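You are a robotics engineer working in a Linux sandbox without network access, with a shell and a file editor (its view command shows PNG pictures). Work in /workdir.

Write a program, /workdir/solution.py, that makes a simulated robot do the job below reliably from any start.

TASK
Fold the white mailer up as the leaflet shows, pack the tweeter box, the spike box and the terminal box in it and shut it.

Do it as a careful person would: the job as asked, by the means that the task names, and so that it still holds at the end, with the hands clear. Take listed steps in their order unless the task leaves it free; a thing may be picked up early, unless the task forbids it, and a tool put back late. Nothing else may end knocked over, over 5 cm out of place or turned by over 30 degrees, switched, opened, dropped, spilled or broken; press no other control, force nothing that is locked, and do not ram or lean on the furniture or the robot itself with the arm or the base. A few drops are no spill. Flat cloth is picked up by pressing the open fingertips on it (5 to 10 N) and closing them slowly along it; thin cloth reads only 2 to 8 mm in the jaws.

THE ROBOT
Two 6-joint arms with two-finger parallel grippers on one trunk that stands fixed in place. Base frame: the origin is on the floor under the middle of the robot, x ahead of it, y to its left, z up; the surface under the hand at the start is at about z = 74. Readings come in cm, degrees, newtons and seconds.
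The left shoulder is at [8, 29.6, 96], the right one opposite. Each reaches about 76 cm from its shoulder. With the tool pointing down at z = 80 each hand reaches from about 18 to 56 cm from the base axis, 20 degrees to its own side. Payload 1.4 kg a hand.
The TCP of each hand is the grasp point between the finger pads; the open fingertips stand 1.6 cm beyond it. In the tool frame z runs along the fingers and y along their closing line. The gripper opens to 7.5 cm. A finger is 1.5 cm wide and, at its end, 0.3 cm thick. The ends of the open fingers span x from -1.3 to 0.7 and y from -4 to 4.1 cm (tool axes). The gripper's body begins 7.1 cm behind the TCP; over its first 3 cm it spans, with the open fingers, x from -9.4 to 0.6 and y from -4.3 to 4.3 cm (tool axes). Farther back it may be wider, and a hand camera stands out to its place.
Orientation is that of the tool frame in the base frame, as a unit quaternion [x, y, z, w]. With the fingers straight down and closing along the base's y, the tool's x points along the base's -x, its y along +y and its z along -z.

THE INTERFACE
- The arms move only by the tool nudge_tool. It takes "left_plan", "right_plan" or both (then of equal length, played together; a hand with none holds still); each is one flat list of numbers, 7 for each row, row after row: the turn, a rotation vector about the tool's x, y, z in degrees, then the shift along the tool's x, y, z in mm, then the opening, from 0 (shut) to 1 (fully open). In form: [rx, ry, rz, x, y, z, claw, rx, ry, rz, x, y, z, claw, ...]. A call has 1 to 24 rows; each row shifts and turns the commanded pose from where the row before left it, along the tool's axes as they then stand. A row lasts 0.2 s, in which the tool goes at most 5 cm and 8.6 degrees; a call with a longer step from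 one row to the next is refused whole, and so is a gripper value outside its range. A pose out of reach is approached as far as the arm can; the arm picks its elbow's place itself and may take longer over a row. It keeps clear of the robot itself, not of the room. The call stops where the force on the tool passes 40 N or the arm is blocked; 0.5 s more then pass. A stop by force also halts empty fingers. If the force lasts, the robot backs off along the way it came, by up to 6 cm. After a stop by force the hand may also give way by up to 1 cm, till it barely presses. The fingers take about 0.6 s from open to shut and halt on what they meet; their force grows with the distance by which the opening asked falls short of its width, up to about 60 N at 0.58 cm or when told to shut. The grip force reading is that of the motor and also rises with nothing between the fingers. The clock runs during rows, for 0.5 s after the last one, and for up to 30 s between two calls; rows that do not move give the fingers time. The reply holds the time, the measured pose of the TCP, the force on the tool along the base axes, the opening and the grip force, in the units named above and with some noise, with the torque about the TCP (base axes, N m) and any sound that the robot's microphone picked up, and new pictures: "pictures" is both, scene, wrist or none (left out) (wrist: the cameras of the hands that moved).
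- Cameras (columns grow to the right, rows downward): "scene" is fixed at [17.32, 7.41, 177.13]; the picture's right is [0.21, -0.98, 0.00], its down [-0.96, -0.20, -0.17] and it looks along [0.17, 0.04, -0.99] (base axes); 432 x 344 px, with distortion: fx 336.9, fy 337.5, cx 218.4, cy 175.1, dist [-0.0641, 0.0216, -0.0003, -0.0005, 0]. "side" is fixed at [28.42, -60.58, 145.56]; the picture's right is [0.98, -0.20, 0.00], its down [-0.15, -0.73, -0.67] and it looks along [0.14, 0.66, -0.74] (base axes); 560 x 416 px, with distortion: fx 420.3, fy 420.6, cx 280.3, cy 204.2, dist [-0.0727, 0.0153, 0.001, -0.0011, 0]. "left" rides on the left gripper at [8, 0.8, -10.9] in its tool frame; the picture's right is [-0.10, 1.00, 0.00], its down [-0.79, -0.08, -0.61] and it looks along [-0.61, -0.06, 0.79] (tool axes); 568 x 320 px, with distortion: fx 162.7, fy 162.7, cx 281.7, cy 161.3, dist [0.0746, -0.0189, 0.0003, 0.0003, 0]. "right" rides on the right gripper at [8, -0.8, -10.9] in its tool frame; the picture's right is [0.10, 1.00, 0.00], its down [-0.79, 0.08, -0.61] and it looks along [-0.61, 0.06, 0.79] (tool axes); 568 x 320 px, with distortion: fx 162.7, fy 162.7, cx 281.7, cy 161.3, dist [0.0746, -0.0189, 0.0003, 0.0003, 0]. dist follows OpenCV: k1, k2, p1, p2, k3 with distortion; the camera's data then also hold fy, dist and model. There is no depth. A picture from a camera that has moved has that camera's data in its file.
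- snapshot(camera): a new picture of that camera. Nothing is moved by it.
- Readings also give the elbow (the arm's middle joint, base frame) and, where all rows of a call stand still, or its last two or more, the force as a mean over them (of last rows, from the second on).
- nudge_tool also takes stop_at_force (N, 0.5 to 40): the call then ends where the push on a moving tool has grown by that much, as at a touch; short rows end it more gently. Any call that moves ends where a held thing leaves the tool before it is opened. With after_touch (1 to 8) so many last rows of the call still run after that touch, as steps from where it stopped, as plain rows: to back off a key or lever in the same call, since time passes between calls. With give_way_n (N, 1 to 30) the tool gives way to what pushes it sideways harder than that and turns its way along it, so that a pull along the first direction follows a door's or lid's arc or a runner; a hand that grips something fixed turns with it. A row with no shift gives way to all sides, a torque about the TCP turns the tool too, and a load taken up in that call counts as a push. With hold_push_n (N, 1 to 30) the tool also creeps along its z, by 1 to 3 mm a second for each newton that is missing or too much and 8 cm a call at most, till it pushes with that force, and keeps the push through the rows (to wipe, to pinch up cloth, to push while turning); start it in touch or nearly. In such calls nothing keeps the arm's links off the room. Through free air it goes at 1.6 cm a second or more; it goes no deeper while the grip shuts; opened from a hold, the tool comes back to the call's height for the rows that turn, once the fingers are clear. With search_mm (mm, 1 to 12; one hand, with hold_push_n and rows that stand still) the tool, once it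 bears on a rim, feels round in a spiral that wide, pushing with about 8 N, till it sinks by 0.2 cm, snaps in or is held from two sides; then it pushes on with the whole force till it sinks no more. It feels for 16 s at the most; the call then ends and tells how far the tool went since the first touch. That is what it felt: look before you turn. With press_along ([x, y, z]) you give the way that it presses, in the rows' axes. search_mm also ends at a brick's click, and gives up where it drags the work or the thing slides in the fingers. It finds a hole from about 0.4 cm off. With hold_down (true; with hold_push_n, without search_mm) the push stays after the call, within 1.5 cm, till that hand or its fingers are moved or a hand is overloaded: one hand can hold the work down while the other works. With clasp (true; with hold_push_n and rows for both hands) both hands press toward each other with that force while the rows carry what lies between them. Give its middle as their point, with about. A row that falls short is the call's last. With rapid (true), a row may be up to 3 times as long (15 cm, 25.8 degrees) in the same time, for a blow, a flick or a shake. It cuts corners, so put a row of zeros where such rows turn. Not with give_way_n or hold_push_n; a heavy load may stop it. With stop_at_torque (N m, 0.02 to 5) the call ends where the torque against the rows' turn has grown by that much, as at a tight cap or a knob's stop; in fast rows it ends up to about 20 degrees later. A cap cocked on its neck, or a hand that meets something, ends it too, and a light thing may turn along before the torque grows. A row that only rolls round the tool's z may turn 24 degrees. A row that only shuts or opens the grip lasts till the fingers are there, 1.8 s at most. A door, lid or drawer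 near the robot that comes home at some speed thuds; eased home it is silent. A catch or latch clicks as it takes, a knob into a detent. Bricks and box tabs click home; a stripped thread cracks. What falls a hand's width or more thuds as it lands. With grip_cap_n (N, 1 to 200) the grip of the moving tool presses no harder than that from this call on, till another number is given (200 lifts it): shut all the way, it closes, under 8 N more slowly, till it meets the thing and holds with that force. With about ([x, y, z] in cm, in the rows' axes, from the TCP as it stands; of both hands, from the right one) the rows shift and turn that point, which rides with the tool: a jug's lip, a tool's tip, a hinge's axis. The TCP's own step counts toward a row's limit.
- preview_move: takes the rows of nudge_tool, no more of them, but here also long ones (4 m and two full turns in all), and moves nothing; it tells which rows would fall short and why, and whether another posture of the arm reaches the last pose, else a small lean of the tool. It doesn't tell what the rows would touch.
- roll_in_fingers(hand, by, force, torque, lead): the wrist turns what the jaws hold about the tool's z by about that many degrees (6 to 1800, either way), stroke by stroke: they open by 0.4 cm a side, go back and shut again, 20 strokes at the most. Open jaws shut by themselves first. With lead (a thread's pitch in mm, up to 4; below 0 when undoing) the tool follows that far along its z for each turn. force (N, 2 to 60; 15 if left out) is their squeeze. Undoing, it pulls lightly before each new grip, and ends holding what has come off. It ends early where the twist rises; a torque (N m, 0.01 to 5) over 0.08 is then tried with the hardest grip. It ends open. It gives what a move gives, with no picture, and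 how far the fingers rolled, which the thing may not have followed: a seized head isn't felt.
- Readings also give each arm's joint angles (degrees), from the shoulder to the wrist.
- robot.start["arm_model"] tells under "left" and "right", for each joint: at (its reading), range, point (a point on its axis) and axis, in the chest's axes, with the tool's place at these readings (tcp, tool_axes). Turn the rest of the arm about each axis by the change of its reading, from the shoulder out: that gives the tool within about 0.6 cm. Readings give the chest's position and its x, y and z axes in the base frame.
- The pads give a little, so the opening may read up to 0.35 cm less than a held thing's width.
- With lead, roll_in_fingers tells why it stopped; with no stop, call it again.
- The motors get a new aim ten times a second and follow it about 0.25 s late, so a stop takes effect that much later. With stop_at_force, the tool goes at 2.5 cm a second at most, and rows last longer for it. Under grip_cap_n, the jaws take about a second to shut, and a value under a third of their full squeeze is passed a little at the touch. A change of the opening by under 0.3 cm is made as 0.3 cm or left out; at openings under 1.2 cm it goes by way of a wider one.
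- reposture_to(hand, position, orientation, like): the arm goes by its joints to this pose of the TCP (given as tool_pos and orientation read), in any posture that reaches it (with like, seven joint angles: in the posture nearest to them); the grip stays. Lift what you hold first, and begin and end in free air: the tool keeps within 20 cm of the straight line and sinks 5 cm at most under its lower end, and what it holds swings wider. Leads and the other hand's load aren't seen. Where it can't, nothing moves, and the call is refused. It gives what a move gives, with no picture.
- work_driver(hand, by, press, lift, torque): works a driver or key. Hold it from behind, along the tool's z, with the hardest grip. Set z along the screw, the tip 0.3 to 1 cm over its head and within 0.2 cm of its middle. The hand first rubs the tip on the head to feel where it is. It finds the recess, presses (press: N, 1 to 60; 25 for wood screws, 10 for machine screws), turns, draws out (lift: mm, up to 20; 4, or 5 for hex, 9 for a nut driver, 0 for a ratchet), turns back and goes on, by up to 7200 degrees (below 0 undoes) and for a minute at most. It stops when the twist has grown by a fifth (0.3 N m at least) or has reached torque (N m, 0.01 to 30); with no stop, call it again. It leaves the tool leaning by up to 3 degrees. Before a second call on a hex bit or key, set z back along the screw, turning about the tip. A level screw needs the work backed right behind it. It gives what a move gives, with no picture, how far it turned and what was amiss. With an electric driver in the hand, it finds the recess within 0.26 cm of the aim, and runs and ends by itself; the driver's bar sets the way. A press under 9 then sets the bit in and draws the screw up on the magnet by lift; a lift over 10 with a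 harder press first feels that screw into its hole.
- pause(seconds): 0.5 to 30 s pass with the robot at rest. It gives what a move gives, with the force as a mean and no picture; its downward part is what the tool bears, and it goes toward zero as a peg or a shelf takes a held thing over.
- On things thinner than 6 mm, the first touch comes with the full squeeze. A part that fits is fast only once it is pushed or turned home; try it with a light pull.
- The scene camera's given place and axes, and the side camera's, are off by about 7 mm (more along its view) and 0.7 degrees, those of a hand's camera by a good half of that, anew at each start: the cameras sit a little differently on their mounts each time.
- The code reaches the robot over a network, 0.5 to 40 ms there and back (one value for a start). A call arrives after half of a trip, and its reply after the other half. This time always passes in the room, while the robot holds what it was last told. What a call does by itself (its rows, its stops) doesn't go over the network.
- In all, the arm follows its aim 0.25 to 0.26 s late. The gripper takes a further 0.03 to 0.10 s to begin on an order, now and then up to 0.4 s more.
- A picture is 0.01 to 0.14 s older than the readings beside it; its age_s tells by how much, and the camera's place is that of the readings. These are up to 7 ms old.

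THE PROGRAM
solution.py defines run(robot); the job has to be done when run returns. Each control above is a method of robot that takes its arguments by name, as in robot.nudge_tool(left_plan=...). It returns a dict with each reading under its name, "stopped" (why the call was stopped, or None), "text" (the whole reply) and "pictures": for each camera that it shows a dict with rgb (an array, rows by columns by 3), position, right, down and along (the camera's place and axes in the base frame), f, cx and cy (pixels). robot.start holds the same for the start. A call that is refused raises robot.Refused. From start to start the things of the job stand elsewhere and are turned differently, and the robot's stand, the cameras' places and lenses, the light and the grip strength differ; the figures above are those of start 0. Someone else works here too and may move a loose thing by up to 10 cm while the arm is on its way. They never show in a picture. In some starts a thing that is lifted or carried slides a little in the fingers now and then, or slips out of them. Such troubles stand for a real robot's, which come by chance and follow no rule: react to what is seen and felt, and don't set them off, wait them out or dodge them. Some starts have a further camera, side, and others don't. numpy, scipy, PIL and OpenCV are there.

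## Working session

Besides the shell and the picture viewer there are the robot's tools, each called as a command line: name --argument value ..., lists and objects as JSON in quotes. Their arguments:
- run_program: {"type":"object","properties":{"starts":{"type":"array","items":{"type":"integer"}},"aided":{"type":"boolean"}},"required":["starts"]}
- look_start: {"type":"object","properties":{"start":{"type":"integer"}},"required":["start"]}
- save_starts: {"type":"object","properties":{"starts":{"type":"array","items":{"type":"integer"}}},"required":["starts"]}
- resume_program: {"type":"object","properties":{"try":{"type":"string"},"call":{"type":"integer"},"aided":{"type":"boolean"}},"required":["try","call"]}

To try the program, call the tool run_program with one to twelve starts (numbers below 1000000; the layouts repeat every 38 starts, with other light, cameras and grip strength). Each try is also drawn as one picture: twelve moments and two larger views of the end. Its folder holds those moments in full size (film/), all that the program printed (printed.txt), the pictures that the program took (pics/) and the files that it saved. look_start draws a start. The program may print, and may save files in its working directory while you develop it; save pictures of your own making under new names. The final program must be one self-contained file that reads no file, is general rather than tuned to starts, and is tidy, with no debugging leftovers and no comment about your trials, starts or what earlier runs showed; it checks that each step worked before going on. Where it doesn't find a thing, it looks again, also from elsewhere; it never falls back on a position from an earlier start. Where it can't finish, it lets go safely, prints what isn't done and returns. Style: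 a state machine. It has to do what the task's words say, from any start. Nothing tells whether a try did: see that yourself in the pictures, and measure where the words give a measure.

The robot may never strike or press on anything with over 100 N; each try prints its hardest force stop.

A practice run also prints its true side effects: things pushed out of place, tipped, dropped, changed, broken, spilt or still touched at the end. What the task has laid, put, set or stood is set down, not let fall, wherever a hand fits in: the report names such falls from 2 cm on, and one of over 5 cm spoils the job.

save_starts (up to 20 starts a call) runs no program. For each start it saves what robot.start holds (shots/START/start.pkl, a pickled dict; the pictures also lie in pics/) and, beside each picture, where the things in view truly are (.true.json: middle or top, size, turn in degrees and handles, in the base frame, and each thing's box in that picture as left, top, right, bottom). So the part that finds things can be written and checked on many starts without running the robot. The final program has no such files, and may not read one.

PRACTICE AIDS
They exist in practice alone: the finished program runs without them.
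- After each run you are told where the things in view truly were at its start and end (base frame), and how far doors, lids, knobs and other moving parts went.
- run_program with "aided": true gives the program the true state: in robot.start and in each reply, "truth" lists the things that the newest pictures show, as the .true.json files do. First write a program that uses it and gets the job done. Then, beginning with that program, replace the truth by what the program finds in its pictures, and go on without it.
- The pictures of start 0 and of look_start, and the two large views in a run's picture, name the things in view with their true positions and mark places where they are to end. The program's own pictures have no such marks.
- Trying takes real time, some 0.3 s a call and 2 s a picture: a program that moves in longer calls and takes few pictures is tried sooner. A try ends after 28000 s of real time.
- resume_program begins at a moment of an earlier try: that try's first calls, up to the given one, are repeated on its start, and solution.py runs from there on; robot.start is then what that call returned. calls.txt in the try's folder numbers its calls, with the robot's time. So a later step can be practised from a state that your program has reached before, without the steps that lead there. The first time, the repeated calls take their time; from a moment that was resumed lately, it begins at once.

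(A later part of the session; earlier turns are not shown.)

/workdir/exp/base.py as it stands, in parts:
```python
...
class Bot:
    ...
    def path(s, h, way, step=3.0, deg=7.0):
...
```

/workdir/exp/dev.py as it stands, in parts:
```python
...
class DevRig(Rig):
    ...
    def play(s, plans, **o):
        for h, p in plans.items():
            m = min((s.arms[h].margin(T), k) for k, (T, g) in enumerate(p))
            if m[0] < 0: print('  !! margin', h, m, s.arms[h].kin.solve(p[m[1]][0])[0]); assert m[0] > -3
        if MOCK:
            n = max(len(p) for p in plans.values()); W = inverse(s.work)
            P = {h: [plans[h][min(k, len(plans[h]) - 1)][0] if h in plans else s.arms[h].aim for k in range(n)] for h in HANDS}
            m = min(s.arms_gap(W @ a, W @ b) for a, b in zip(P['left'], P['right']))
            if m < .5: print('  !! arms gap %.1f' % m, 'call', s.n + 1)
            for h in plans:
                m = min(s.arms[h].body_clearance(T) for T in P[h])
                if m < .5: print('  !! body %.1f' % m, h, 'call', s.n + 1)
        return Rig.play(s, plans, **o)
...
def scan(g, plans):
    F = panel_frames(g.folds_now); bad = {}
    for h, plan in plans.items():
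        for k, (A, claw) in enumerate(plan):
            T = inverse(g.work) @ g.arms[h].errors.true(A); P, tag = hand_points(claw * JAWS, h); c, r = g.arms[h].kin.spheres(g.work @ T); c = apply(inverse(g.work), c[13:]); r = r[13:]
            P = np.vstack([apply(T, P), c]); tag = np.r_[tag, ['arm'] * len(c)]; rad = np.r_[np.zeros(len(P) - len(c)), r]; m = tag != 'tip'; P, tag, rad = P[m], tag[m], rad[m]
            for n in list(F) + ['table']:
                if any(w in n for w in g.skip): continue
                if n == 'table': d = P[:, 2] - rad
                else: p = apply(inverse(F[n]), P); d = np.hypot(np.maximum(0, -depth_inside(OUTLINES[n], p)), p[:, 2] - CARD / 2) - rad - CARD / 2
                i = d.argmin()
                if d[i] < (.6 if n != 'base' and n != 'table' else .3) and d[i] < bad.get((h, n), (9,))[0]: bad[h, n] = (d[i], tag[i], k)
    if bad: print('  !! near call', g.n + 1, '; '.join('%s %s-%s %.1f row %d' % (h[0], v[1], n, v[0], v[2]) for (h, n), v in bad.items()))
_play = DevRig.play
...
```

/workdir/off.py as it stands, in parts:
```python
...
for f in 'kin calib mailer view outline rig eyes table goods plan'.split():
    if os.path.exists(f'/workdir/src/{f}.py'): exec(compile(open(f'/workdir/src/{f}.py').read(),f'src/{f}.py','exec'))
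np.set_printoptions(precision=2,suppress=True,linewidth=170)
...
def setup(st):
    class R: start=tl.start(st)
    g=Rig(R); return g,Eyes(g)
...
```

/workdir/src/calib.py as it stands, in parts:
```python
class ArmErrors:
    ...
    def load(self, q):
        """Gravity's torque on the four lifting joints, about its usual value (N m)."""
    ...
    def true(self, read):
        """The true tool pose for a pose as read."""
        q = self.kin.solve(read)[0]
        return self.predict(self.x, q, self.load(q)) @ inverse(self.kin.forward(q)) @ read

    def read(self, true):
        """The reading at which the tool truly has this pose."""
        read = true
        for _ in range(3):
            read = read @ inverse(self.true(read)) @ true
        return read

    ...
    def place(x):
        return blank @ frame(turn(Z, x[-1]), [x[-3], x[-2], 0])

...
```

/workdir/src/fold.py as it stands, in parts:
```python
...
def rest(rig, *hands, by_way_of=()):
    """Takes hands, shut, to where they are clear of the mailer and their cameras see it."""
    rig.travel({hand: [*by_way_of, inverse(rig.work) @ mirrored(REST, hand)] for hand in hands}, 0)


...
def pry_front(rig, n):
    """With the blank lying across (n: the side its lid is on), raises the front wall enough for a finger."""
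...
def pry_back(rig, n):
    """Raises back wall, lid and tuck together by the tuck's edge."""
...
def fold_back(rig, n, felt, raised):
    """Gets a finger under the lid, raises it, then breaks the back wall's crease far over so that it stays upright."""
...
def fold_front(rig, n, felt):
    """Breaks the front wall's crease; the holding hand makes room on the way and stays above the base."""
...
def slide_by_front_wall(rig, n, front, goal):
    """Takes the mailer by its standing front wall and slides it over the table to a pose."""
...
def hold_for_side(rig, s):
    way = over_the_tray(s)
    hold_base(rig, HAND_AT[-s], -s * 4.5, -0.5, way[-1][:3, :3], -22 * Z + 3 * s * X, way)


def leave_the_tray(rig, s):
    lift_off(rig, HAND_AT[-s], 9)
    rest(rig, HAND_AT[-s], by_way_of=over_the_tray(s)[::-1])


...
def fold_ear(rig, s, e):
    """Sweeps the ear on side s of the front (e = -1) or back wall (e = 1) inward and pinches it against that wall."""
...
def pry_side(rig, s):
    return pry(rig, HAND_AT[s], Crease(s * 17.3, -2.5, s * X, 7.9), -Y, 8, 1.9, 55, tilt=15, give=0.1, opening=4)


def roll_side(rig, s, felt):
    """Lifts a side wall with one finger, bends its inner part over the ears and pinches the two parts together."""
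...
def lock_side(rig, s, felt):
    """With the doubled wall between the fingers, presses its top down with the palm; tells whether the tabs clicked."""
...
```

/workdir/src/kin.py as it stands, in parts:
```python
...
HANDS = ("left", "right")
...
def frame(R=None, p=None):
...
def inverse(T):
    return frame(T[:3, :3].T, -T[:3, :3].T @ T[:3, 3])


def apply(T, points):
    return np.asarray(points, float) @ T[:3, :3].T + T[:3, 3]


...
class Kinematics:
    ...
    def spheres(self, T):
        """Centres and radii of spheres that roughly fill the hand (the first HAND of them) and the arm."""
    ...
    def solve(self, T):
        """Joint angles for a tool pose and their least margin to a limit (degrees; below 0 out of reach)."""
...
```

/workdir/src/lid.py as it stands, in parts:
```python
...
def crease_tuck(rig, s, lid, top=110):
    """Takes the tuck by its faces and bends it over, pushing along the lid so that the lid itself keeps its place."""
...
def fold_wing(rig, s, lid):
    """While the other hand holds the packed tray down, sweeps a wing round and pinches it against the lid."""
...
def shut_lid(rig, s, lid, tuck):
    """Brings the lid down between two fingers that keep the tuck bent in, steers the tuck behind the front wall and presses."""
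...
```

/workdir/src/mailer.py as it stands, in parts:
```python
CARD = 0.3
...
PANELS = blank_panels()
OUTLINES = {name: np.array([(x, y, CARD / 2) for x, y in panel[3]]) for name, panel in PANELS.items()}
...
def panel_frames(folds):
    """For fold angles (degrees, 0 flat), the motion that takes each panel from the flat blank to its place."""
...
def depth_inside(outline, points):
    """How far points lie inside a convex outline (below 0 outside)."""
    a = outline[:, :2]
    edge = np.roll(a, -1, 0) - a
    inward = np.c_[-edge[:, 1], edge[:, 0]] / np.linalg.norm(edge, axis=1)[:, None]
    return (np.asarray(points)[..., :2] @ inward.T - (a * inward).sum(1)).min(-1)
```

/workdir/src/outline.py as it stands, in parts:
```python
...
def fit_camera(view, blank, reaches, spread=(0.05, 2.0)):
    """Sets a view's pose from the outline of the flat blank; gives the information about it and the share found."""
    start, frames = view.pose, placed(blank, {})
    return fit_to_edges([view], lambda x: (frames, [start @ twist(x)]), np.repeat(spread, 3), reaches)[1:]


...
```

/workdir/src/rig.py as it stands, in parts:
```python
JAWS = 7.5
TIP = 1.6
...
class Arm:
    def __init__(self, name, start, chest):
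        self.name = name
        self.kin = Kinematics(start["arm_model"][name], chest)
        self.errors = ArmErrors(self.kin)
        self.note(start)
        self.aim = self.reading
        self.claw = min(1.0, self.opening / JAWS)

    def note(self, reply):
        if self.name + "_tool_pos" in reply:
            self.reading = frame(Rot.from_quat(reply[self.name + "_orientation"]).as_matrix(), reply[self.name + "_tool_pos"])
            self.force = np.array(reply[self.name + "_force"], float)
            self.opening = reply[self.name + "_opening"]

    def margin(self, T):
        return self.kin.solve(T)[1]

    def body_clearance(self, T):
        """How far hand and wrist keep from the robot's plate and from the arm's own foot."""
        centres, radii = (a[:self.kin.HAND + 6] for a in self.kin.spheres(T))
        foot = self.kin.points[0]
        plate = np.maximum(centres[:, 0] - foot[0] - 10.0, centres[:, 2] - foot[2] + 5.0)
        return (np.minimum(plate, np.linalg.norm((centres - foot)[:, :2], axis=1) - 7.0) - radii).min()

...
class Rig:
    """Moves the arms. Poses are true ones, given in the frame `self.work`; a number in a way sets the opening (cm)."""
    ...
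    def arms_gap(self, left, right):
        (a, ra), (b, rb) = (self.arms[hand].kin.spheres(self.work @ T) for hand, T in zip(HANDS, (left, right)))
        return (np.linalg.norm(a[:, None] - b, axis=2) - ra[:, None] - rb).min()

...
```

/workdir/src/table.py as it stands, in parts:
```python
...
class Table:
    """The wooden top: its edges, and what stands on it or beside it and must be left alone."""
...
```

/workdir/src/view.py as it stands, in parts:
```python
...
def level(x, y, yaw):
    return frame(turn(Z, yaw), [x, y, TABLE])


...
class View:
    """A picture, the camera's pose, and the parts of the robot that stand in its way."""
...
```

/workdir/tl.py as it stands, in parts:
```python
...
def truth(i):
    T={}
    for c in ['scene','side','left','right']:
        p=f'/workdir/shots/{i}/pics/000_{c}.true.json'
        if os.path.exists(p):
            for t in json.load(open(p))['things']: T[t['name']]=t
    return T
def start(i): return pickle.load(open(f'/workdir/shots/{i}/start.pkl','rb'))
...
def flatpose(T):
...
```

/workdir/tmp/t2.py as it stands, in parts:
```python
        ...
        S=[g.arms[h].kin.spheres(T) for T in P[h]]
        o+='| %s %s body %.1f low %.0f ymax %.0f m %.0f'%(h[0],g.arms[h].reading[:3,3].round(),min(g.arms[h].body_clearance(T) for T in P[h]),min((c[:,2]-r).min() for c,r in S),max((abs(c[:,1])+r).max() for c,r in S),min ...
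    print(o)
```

```bash
cd /workdir; cat > tmp/lay.py <<'E'
exec(open('/workdir/off.py').read())
import pickle
L={}
for st in range(38):
    T=tl.truth(st); x,y,a=tl.flatpose(T)
    g,e=setup(st); V=[]
    for c,p in g.robot.start['pictures'].items():
        v=View(p); v.camera=c; v.arms={h:(A.reading,A.opening) for h,A in g.arms.items()}; V.append(e.place(v))
    B=level(x,y,np.degrees(a))
    F=[v for v in V if v.camera not in HANDS]
    for v in F: fit_camera(v,B,(16,8,4,3),(0.005,0.3))
    t=Table(F,B)
    other=[n for n in T if not n.startswith('white mailer') and n not in GOODS]
    print(st,'%.0f %.0f %.0f |'%(x,y,np.degrees(a)),t.front,t.right,t.left,'|',' '.join('%s(%.0f,%.0f,%.0f)'%(n[:2],*T[n]['centre'][:2],T[n]['yaw']+(90 if T[n]['size'][0]<T[n]['size'][1] else 0)) for n in GOODS if n in T),'|',' '.join('%s(%.0f,%.0f)'%(n[:7],*T[n]['centre'][:2]) for n in other), 'side' if len(F)>1 else '')
    L[st]=(B,{n:level(*T[n]['centre'][:2],T[n]['yaw']+(90 if T[n]['size'][0]<T[n]['size'][1] else 0)) for n in GOODS if n in T},t.__dict__)
pickle.dump(L,open('tmp/lay.pkl','wb'))
E
python3 tmp/lay.py
```

```text
0 27 13 -57 | 15.5 -39.5 68.5 | sp(22,-27,129) te(49,-9,-101) tw(38,43,-129) |  side
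1 36 -2 -86 | 27.5 -49.5 58.5 | sp(58,-23,-118) te(33,-36,98) tw(47,43,3) | red lea(41,-63) side
2 30 -2 -64 | 32.5 -54.5 53.5 | sp(49,-33,45) te(29,-31,-102) tw(20,25,29) |  side
3 39 15 -106 | 22.5 -34.5 73.5 | sp(37,-21,128) te(55,-14,136) tw(28,42,126) |  side
4 30 17 -65 | 19.5 -34.5 73.5 | sp(35,-18,-5) te(23,-18,125) tw(23,47,83) |  side
5 39 8 -120 | 22.5 -39.5 68.5 | sp(28,-18,-36) te(48,-29,-24) tw(53,38,130) |  side
6 48 3 -144 | 22.5 -44.5 63.5 | sp(27,-28,19) te(49,-36,-52) tw(55,42,-30) |  side
7 31 6 -103 | 14.5 -44.5 63.5 | sp(30,-35,53) te(44,-20,127) tw(30,35,-170) |  side
8 31 13 -109 | 14.5 -39.5 68.5 | sp(30,-28,5) te(40,-11,-29) tw(47,32,55) |  side
9 36 3 -39 | 15.5 -39.5 68.5 | sp(21,-17,-139) te(36,-22,-149) tw(31,29,-1) |  side
10 31 12 -53 | 17.5 -39.5 68.5 | sp(46,-29,-173) te(30,-16,153) tw(31,41,-165) |  side
11 28 11 -55 | 12.5 -38.5 68.5 | sp(31,-30,115) te(53,-21,-131) tw(40,40,118) |  side
12 44 -9 -97 | 27.5 -54.5 53.5 | sp(54,-44,16) te(41,-47,-104) tw(40,30,-109) | red lea(41,-68) side
13 37 -13 -25 | 17.5 -49.5 58.5 | sp(39,-39,129) te(53,-38,-115) tw(26,20,8) |  side
14 42 2 -70 | 46.5 -44.5 20.5 | sp(46,-31,64) te(65,-27,140) tw(34,32,-23) |  side
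15 33 17 -148 | 16.5 -34.5 73.5 | sp(30,-25,-4) te(23,-13,-76) tw(22,40,135) |  side
16 39 -10 19 | 39.5 -49.5 15.5 | sp(24,-36,51) te(36,-34,71) tw(28,28,-34) |  side
17 33 2 -78 | 17.5 -39.5 68.5 | sp(46,-16,-76) te(49,-29,-127) tw(45,38,63) | red lea(31,-53) red plu(44,-55) test am(58,-56) side
18 26 -10 -88 | 17.5 -49.5 57.5 | sp(47,-28,13) te(41,-36,15) tw(38,36,179) | red lea(31,-63) red plu(44,-65) side
19 38 -13 -70 | 22.5 -54.5 53.5 | sp(37,-37,-83) te(39,-48,-96) tw(30,23,128) |  side
20 43 3 -96 | 27.5 -44.5 62.5 | sp(55,-19,-92) te(65,-34,180) tw(39,44,-133) | red lea(41,-58) red plu(54,-56) side
21 27 14 -122 | 16.5 -34.5 73.5 | sp(24,-19,-10) te(52,-22,-167) tw(34,54,-172) |  side
22 33 -0 -83 | 17.5 -44.5 63.5 | sp(30,-32,34) te(48,-27,146) tw(29,45,-101) |  side
23 51 17 42 | 30.5 -39.5 68.5 | sp(51,-19,72) te(63,-6,-98) tw(42,53,56) | red lea(46,-53) side
24 29 11 -94 | 16.5 -39.5 68.5 | sp(40,-29,-136) te(53,-22,88) tw(24,39,-47) |  side
25 29 -4 -102 | 17.5 -49.5 58.5 | sp(30,-37,110) te(57,-39,147) tw(32,35,160) |  side
26 27 10 -94 | 24.5 -2.5 68.5 | sp(33,-31,-93) te(36,-17,94) tw(25,43,-5) |  side
27 30 6 -99 | 17.5 -44.5 63.5 | sp(31,-33,-104) te(40,-21,5) tw(42,37,-43) |  side
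28 35 2 -90 | 22.5 -49.5 58.5 | sp(59,-24,80) te(42,-30,43) tw(50,35,11) | red lea(36,-63) red plu(49,-65) side
29 36 11 -60 | 17.5 -39.5 68.5 | sp(42,-21,-147) te(29,-29,-124) tw(51,41,-130) |  side
30 41 -1 -81 | 27.5 -49.5 58.5 | sp(72,-34,-118) te(61,-31,-124) tw(61,22,-71) |  side
31 28 4 -106 | 17.5 -43.5 63.5 | sp(45,-23,-129) te(60,-20,-107) tw(29,37,-47) |  side
32 39 1 -132 | 17.5 -49.5 58.5 | sp(38,-29,-127) te(24,-42,110) tw(50,32,-29) |  side
33 40 7 -111 | 36.5 -39.5 68.5 | sp(36,-23,-70) te(45,-22,-100) tw(28,41,-69) |  side
34 45 -4 -113 | 32.5 -54.5 53.5 | sp(57,-36,-53) te(46,-34,25) tw(42,24,70) |  side
35 30 2 -98 | 15.5 -49.5 58.5 | sp(21,-27,122) te(33,-39,-33) tw(36,40,35) |  side
36 33 1 -125 | 17.5 -49.5 58.5 | sp(24,-31,-56) te(59,-39,-37) tw(40,32,-81) |  side
37 35 8 -59 | 22.5 -43.5 63.5 | sp(43,-30,-66) te(58,-12,-157) tw(50,45,-126) |  side
```

```bash
cd /workdir; cat > mock2.py <<'E'
"""kinematic stand-in + checks; exec after off.py"""
for f in 'fold lid drag pack'.split():
    if os.path.exists(f'/workdir/src/{f}.py'): exec(compile(open(f'/workdir/src/{f}.py').read(),f'src/{f}.py','exec'))
class Mock:
    class Refused(Exception): pass
    def __init__(s, st):
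        s.start=tl.start(st); s.r={k:v for k,v in s.start.items() if k not in('arm_model',)}; s.r['text']=''; s.r['stopped']=None
        s.T={h:frame(Rot.from_quat(s.r[h+'_orientation']).as_matrix(),s.r[h+'_tool_pos']) for h in HANDS}; s.calls=0; s.log=[]; s.width=0
    def nudge_tool(s, left_plan=None, right_plan=None, **o):
        s.calls+=1
        for h,p in zip(HANDS,(left_plan,right_plan)):
            if p is None: continue
            p=np.reshape(p,(-1,7)); assert len(p)<=24; n=len(p)
            for row in p:
                assert np.linalg.norm(row[:3])<=8.6 and np.linalg.norm(row[3:6])<=50 and 0<=row[6]<=1, row
                s.T[h]=s.T[h]@frame(Rot.from_rotvec(np.radians(row[:3])).as_matrix(),row[3:6]/10); s.r[h+'_opening']=max(s.width,7.5*row[6])
            s.r[h+'_tool_pos']=list(s.T[h][:3,3]); s.r[h+'_orientation']=list(Rot.from_matrix(s.T[h][:3,:3]).as_quat())
        s.r['time_s']+=.5+.2*n
        return dict(s.r)
    def snapshot(s,camera): return dict(s.r)
    def pause(s,seconds): s.r['time_s']+=seconds; return dict(s.r)
def hand_points(w, hand):
    P, tag = [], []
    for d in np.arange(0, 7.2, .7):
        for x in np.linspace(np.interp(d, [0, 5.3, 7.1], [-.8, -6, -8.3]), .5, 2 + int(d)):
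            for t in (0, .5, 1):
                for sg in (-1, 1): P.append((x, sg * (w / 2 + t * min(.3 + .6 * d, 2.6)), TIP - d)); tag.append('tip' if d < 1.5 else 'finger')
    def box(name, *r):
        for p in np.stack(np.meshgrid(*[np.linspace(a, b, int((b - a) / 1.1) + 2) for a, b in r]), -1).reshape(-1, 3): P.append(p); tag.append(name)
    cy = .8 if hand == 'left' else -.8
    box('plate', (-9.4, .6), (-4.5, 4.5), (-8.5, -6.5)); box('body', (-7.4, -1.4), (-3, 3), (-15, -9)); box('cam', (6.3, 10.3), (cy - 2.1, cy + 2.1), (-13.5, -9.8)); box('stalk', (-1, 6), (cy - .5, cy + .5), (-12.3, -11.3))
    return np.array(P, float), np.array(tag)
class CheckRig(Rig):
    folds={}; skip=(); tag=''; low=None; soft=False; quiet=False; worst=None
    def pushing(s,h,T,*a,**k): return Rig.pushing(s,h,T,*a,**k) if s.soft else T
    def say(s,*a):
        if not s.quiet: print('  !!',s.tag,*a)
    def play(s,plans,**o):
        n=max(len(p) for p in plans.values()); W=inverse(s.work)
        P={h:[plans[h][min(k,len(plans[h])-1)][0] if h in plans else s.arms[h].aim for k in range(n)] for h in HANDS}
        m=min(s.arms_gap(W@a,W@b) for a,b in zip(P['left'],P['right']))
        if m<.5: s.say('arms gap %.1f'%m)
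        for h,p in plans.items():
            m=min((s.arms[h].margin(T),k) for k,(T,_) in enumerate(p))
            if m[0]<0: s.say('margin',h,'%.1f row %d'%m,s.arms[h].kin.solve(p[m[1]][0])[0])
            m=min(s.arms[h].body_clearance(T) for T in P[h])
            if m<.5: s.say('body %.1f'%m,h)
        F=panel_frames(s.folds); bad={}
        for h,plan in plans.items():
            for k,(A,claw) in enumerate(plan):
                T=W@s.arms[h].errors.true(A); P,tag=hand_points(claw*JAWS,h); c,r=s.arms[h].kin.spheres(s.work@T); c=apply(W,c[13:]); r=r[13:]
                P=np.vstack([apply(T,P),c]); tag=np.r_[tag,['arm']*len(c)]; rad=np.r_[np.zeros(len(P)-len(c)),r]
                if s.low is not None: s.low.append(P[(P[:,2]-rad<2.6)&(rad==0)])
                m=tag!='tip'; P,tag,rad=P[m],tag[m],rad[m]
                for n in list(F)+['table']:
                    if any(w in n for w in s.skip): continue
                    if n=='table': d=P[:,2]-rad
                    else: p=apply(inverse(F[n]),P); d=np.hypot(np.maximum(0,-depth_inside(OUTLINES[n],p)),p[:,2]-CARD/2)-rad-CARD/2
                    i=d.argmin()
                    if d[i]<(.6 if n not in('base','table') else .3) and d[i]<bad.get((h,n),(9,))[0]: bad[h,n]=(d[i],tag[i],k)
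        if bad: s.say('near call',s.robot.calls+1,'; '.join('%s %s-%s %.1f r%d'%(h[0],v[1],n,v[0],v[2]) for (h,n),v in bad.items()))
        return Rig.play(s,plans,**o)
    def expect(s,tag,skip=(),**f): s.tag=tag; s.skip=skip; s.folds={**s.folds,**{k.replace('_',' '):v for k,v in f.items()}}
E
cat > tmp/m1.py <<'E'
exec(open('/workdir/off.py').read()); exec(open('/workdir/mock2.py').read())
n=int(sys.argv[1]); ax=float(sys.argv[2]); bx=float(sys.argv[3]); by=float(sys.argv[4]) if len(sys.argv)>4 else 0
g=CheckRig(Mock(28)); g.work=level(ax,3*n,90+90*n); Z_={}
def zone(k): g.low=Z_.setdefault(k,[])
rest(g,*HANDS); zone('A')
g.expect('pry_front',('front',)); pry_front(g,n)
g.expect('pry_back',('tuck','lid','wing'),front=20); pry_back(g,n)
g.expect('fold_back',('tuck','lid','wing','back')); fold_back(g,n,0,False)
g.expect('fold_front',('front',),back=85,lid=-19); fold_front(g,n,0)
g.expect('swing',('front',),front=88); g.low=None; g.skip=tuple(PANELS); slide_by_front_wall(g,n,88,level(bx,by,-90))
zone('ears')
for s in (1,-1):
    sd=HAND_AT[s]
    g.expect('hold %d'%s); hold_for_side(g,s)
    for e,nm in((-1,'front'),(1,'back')):
        g.expect('ear %d %d'%(s,e),(f'{sd} {nm} ear',)); fold_ear(g,s,e); g.expect('ear done',**{f'{sd}_{nm}_ear':86})
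    rest(g,sd); leave_the_tray(g,s)
zone('sides')
for s in (1,-1):
    sd=HAND_AT[s]; g.expect('hold %d'%s); hold_for_side(g,s)
    g.expect('pry side',(f'{sd} inner',)); pry_side(g,s); g.expect('roll',(f'{sd} inner',f'{sd} top',f'{sd} outer')); roll_side(g,s,0)
    g.expect('lock',(f'{sd} inner',f'{sd} top',f'{sd} outer'),**{f'{sd}_{k}':90 for k in('outer','top','inner')}); lock_side(g,s,0); g.expect('rest'); rest(g,sd); leave_the_tray(g,s)
zone('lid')
g.expect('tuck',('tuck',)); crease_tuck(g,1,-19); g.expect('wing',('left wing','base'),tuck=58); fold_wing(g,-1,-19)
g.expect('wing',('right wing','base'),left_wing=95,lid=-15); fold_wing(g,1,-15); g.expect('shut',('lid','tuck','wing'),right_wing=95); shut_lid(g,1,-12,57)
print(g.robot.calls,g.robot.r['time_s'])
pickle.dump({k:np.vstack(v) for k,v in Z_.items()},open(f'/workdir/tmp/low{n}.pkl','wb'))
E
python3 tmp/m1.py -1 36 40 & python3 tmp/m1.py 1 36 40 > tmp/o2.txt; wait; echo ======; cat tmp/o2.txt
```

```text
  !! fold_front near call 38 l plate-lid -0.1 r2
  !! fold_front near call 39 l plate-lid -0.1 r0
  !! fold_front near call 42 l plate-lid -0.0 r0
  !! ear 1 -1 near call 58 r finger-front -0.1 r18
  !! ear 1 -1 near call 59 r finger-front 0.1 r0
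  !! ear 1 1 near call 62 r cam-right wing 0.0 r3
  !! ear 1 1 near call 63 r cam-right wing -0.1 r0; r finger-back -0.1 r18
  !! ear 1 1 near call 64 r finger-back 0.1 r1; r plate-right wing 0.5 r0
  !! ear -1 -1 near call 74 l finger-front -0.1 r18
  !! ear -1 -1 near call 75 l finger-front 0.1 r0
  !! ear -1 1 near call 78 l cam-left wing 0.0 r3
  !! ear -1 1 near call 79 l cam-left wing -0.1 r0; l finger-back -0.1 r18
  !! ear -1 1 near call 80 l finger-back 0.1 r1; l plate-left wing 0.5 r0
  !! roll near call 94 r finger-table 0.1 r4
  !! roll arms gap -0.7
  !! roll near call 97 r finger-right front ear 0.0 r7
  !! roll arms gap -0.7
  !! roll near call 98 r finger-right front ear -0.1 r0
  !! lock arms gap -0.7
  !! lock near call 99 r finger-right front ear -0.1 r3; r finger-right back ear -0.1 r6
  !! lock near call 100 r finger-right front ear 0.2 r0; r finger-right back ear -0.0 r0
  !! lock near call 101 r finger-right front ear 0.2 r0; r finger-right back ear -0.0 r0
  !! lock near call 102 r finger-right front ear 0.2 r0; r finger-right back ear -0.0 r0
  !! lock near call 103 r finger-right front ear 0.2 r0; r finger-right back ear -0.0 r0
  !! lock near call 104 r finger-right front ear 0.2 r0; r finger-right back ear -0.0 r0
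  !! lock near call 105 r finger-right front ear 0.2 r0; r finger-right back ear -0.0 r0
  !! lock near call 106 r finger-right front ear 0.2 r0; r finger-right back ear -0.0 r0
  !! lock near call 107 r finger-right front ear -0.1 r0; r finger-right back ear -0.1 r0
  !! roll near call 121 l finger-table 0.1 r4
  !! roll arms gap -0.7
  !! roll near call 124 l finger-left front ear 0.0 r7
  !! roll arms gap -0.7
  !! roll near call 125 l finger-left front ear -0.1 r0
  !! lock arms gap -0.7
  !! lock near call 126 l finger-left front ear -0.1 r3; l finger-left back ear -0.1 r6
  !! lock near call 127 l finger-left front ear 0.2 r0; l finger-left back ear -0.0 r0
  !! lock near call 128 l finger-left front ear 0.2 r0; l finger-left back ear -0.0 r0
  !! lock near call 129 l finger-left front ear 0.2 r0; l finger-left back ear -0.0 r0
  !! lock near call 130 l finger-left front ear 0.2 r0; l finger-left back ear -0.0 r0
  !! lock near call 131 l finger-left front ear 0.2 r0; l finger-left back ear -0.0 r0
  !! lock near call 132 l finger-left front ear 0.2 r0; l finger-left back ear -0.0 r0
  !! lock near call 133 l finger-left front ear 0.2 r0; l finger-left back ear -0.0 r0
  !! lock near call 134 l finger-left front ear -0.1 r0; l finger-left back ear -0.1 r0
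  !! wing near call 153 l finger-lid -0.1 r13; l finger-tuck 0.1 r14
  !! wing near call 154 l finger-lid -0.1 r1; l finger-tuck 0.5 r0
  !! wing near call 162 r finger-lid -0.1 r13; r finger-tuck 0.1 r14
  !! wing near call 163 r finger-lid -0.1 r1; r finger-tuck 0.5 r0
174 358.3999999999999
======
  !! fold_front near call 38 r plate-lid -0.1 r2
  !! fold_front near call 39 r plate-lid -0.1 r0
  !! fold_front near call 42 r plate-lid -0.0 r0
  !! ear 1 -1 near call 58 r finger-front -0.1 r18
  !! ear 1 -1 near call 59 r finger-front 0.1 r0
  !! ear 1 1 near call 62 r cam-right wing 0.0 r3
  !! ear 1 1 near call 63 r cam-right wing -0.1 r0; r finger-back -0.1 r18
  !! ear 1 1 near call 64 r finger-back 0.1 r1; r plate-right wing 0.5 r0
  !! ear -1 -1 near call 74 l finger-front -0.1 r18
  !! ear -1 -1 near call 75 l finger-front 0.1 r0
  !! ear -1 1 near call 78 l cam-left wing 0.0 r3
  !! ear -1 1 near call 79 l cam-left wing -0.1 r0; l finger-back -0.1 r18
  !! ear -1 1 near call 80 l finger-back 0.1 r1; l plate-left wing 0.5 r0
  !! roll near call 94 r finger-table 0.1 r4
  !! roll arms gap -0.7
  !! roll near call 97 r finger-right front ear 0.0 r7
  !! roll arms gap -0.7
  !! roll near call 98 r finger-right front ear -0.1 r0
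  !! lock arms gap -0.7
  !! lock near call 99 r finger-right front ear -0.1 r3; r finger-right back ear -0.1 r6
  !! lock near call 100 r finger-right front ear 0.2 r0; r finger-right back ear -0.0 r0
  !! lock near call 101 r finger-right front ear 0.2 r0; r finger-right back ear -0.0 r0
  !! lock near call 102 r finger-right front ear 0.2 r0; r finger-right back ear -0.0 r0
  !! lock near call 103 r finger-right front ear 0.2 r0; r finger-right back ear -0.0 r0
  !! lock near call 104 r finger-right front ear 0.2 r0; r finger-right back ear -0.0 r0
  !! lock near call 105 r finger-right front ear 0.2 r0; r finger-right back ear -0.0 r0
  !! lock near call 106 r finger-right front ear 0.2 r0; r finger-right back ear -0.0 r0
  !! lock near call 107 r finger-right front ear -0.1 r0; r finger-right back ear -0.1 r0
  !! roll near call 121 l finger-table 0.1 r4
  !! roll arms gap -0.7
  !! roll near call 124 l finger-left front ear 0.0 r7
  !! roll arms gap -0.7
  !! roll near call 125 l finger-left front ear -0.1 r0
  !! lock arms gap -0.7
  !! lock near call 126 l finger-left front ear -0.1 r3; l finger-left back ear -0.1 r6
  !! lock near call 127 l finger-left front ear 0.2 r0; l finger-left back ear -0.0 r0
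  !! lock near call 128 l finger-left front ear 0.2 r0; l finger-left back ear -0.0 r0
  !! lock near call 129 l finger-left front ear 0.2 r0; l finger-left back ear -0.0 r0
  !! lock near call 130 l finger-left front ear 0.2 r0; l finger-left back ear -0.0 r0
  !! lock near call 131 l finger-left front ear 0.2 r0; l finger-left back ear -0.0 r0
  !! lock near call 132 l finger-left front ear 0.2 r0; l finger-left back ear -0.0 r0
  !! lock near call 133 l finger-left front ear 0.2 r0; l finger-left back ear -0.0 r0
  !! lock near call 134 l finger-left front ear -0.1 r0; l finger-left back ear -0.1 r0
  !! wing near call 153 l finger-lid -0.1 r13; l finger-tuck 0.1 r14
  !! wing near call 154 l finger-lid -0.1 r1; l finger-tuck 0.5 r0
  !! wing near call 162 r finger-lid -0.1 r13; r finger-tuck 0.1 r14
  !! wing near call 163 r finger-lid -0.1 r1; r finger-tuck 0.5 r0
174 358.3999999999999
```

```bash
cd /workdir; cat > tmp/p1.py <<'E'
import pickle,numpy as np
for n in (-1,1):
  Z=pickle.load(open(f'/workdir/tmp/low{n}.pkl','rb'))
  for k,P in Z.items():
    print(n,k,len(P), P.min(0).round(1) if len(P) else '', P.max(0).round(1) if len(P) else '')
    if k in('ears','sides') and n==-1:
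        for x0 in range(10,42,2):
            m=(abs(P[:,0])>=x0)&(abs(P[:,0])<x0+2)
            if m.any(): print('    X',x0,'Y %.1f %.1f zmin %.1f'%(P[m,1].min(),P[m,1].max(),P[m,2].min()))
    if k=='A' and n==-1:
        for y0 in list(range(-30,-12,2))+list(range(28,46,2)):
            m=(P[:,1]>=y0)&(P[:,1]<y0+2)
            if m.any(): print('    Y',y0,'X %.1f %.1f zmin %.1f'%(P[m,0].min(),P[m,0].max(),P[m,2].min()))
E
python3 tmp/p1.py
```

```text
-1 A 3627 [ -3.6 -24.   -0.5] [ 6.4 38.9  2.6]
    Y -26 X -3.6 6.4 zmin 2.5
    Y -24 X -3.6 6.4 zmin 2.3
    Y -22 X -3.6 6.4 zmin 2.0
    Y -20 X -3.5 4.3 zmin 1.2
    Y -18 X -3.5 3.4 zmin 1.0
    Y -16 X -3.5 1.9 zmin -0.5
    Y -14 X -3.5 0.5 zmin -0.3
    Y 28 X -3.5 -1.5 zmin 0.8
    Y 30 X -3.5 -0.1 zmin -0.3
    Y 32 X -3.5 1.2 zmin -0.5
    Y 34 X -3.5 3.4 zmin 1.0
    Y 36 X -3.5 3.4 zmin 1.2
    Y 38 X -3.5 3.4 zmin 2.1
-1 ears 11612 [-26.6 -16.1   0.3] [26.6 16.1  2.6]
    X 10 Y -9.3 9.3 zmin 1.7
    X 12 Y -11.9 11.9 zmin 1.8
    X 14 Y -12.7 12.7 zmin 1.7
    X 16 Y -13.6 13.6 zmin 1.6
    X 18 Y -14.2 14.2 zmin 1.4
    X 20 Y -14.2 14.2 zmin 1.4
    X 22 Y -14.2 14.2 zmin 1.6
    X 24 Y -16.1 16.1 zmin 1.9
    X 26 Y -12.0 12.0 zmin 2.0
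-1 sides 4364 [-38.2  -3.4  -0.5] [38.2  6.7  2.6]
    X 10 Y 1.5 3.6 zmin 1.0
    X 12 Y 2.6 2.6 zmin 2.5
    X 20 Y -3.1 -0.3 zmin 0.7
    X 22 Y -3.2 0.3 zmin 0.0
    X 24 Y -3.3 1.0 zmin -0.3
    X 26 Y -3.3 2.4 zmin -0.5
    X 28 Y -3.3 3.7 zmin 0.0
    X 30 Y -3.3 6.7 zmin 0.2
    X 32 Y -3.4 6.7 zmin 0.5
    X 34 Y -3.4 6.7 zmin 1.0
    X 36 Y -3.4 6.7 zmin 1.2
    X 38 Y -3.4 -1.4 zmin 2.3
-1 lid 40 [-1.2  0.6  2.2] [1.2 0.6 2.6]
1 A 3627 [ -6.4 -24.   -0.5] [ 3.6 38.9  2.6]
1 ears 11612 [-26.6 -16.1   0.3] [26.6 16.1  2.6]
1 sides 4364 [-38.2  -3.4  -0.5] [38.2  6.7  2.6]
1 lid 40 [-1.2  0.6  2.2] [1.2 0.6 2.6]
```

```bash
cd /workdir; python3 tmp/raw.py scene 4 2 14 16 26 33 34 3 15 23 30 6 12; cat tmp/raw.py
```

```text
import sys; sys.path.insert(0,'/workdir')
import tl,numpy as np,cv2
cam=sys.argv[1]; ims=[]
for i in map(int,sys.argv[3:]):
    im=tl.start(i)['pictures'][cam]['rgb'][...,::-1].copy(); cv2.putText(im,str(i),(5,20),0,.7,(0,0,255),2); ims.append(im)
n=int(sys.argv[2])
H=max(i.shape[0] for i in ims);W=max(i.shape[1] for i in ims)
ims=[np.pad(i,((0,H-i.shape[0]),(0,W-i.shape[1]),(0,0))) for i in ims]
while len(ims)%n: ims.append(ims[0]*0)
cv2.imwrite('/workdir/tmp/a.png',np.vstack([np.hstack(ims[k:k+n]) for k in range(0,len(ims),n)]))
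```

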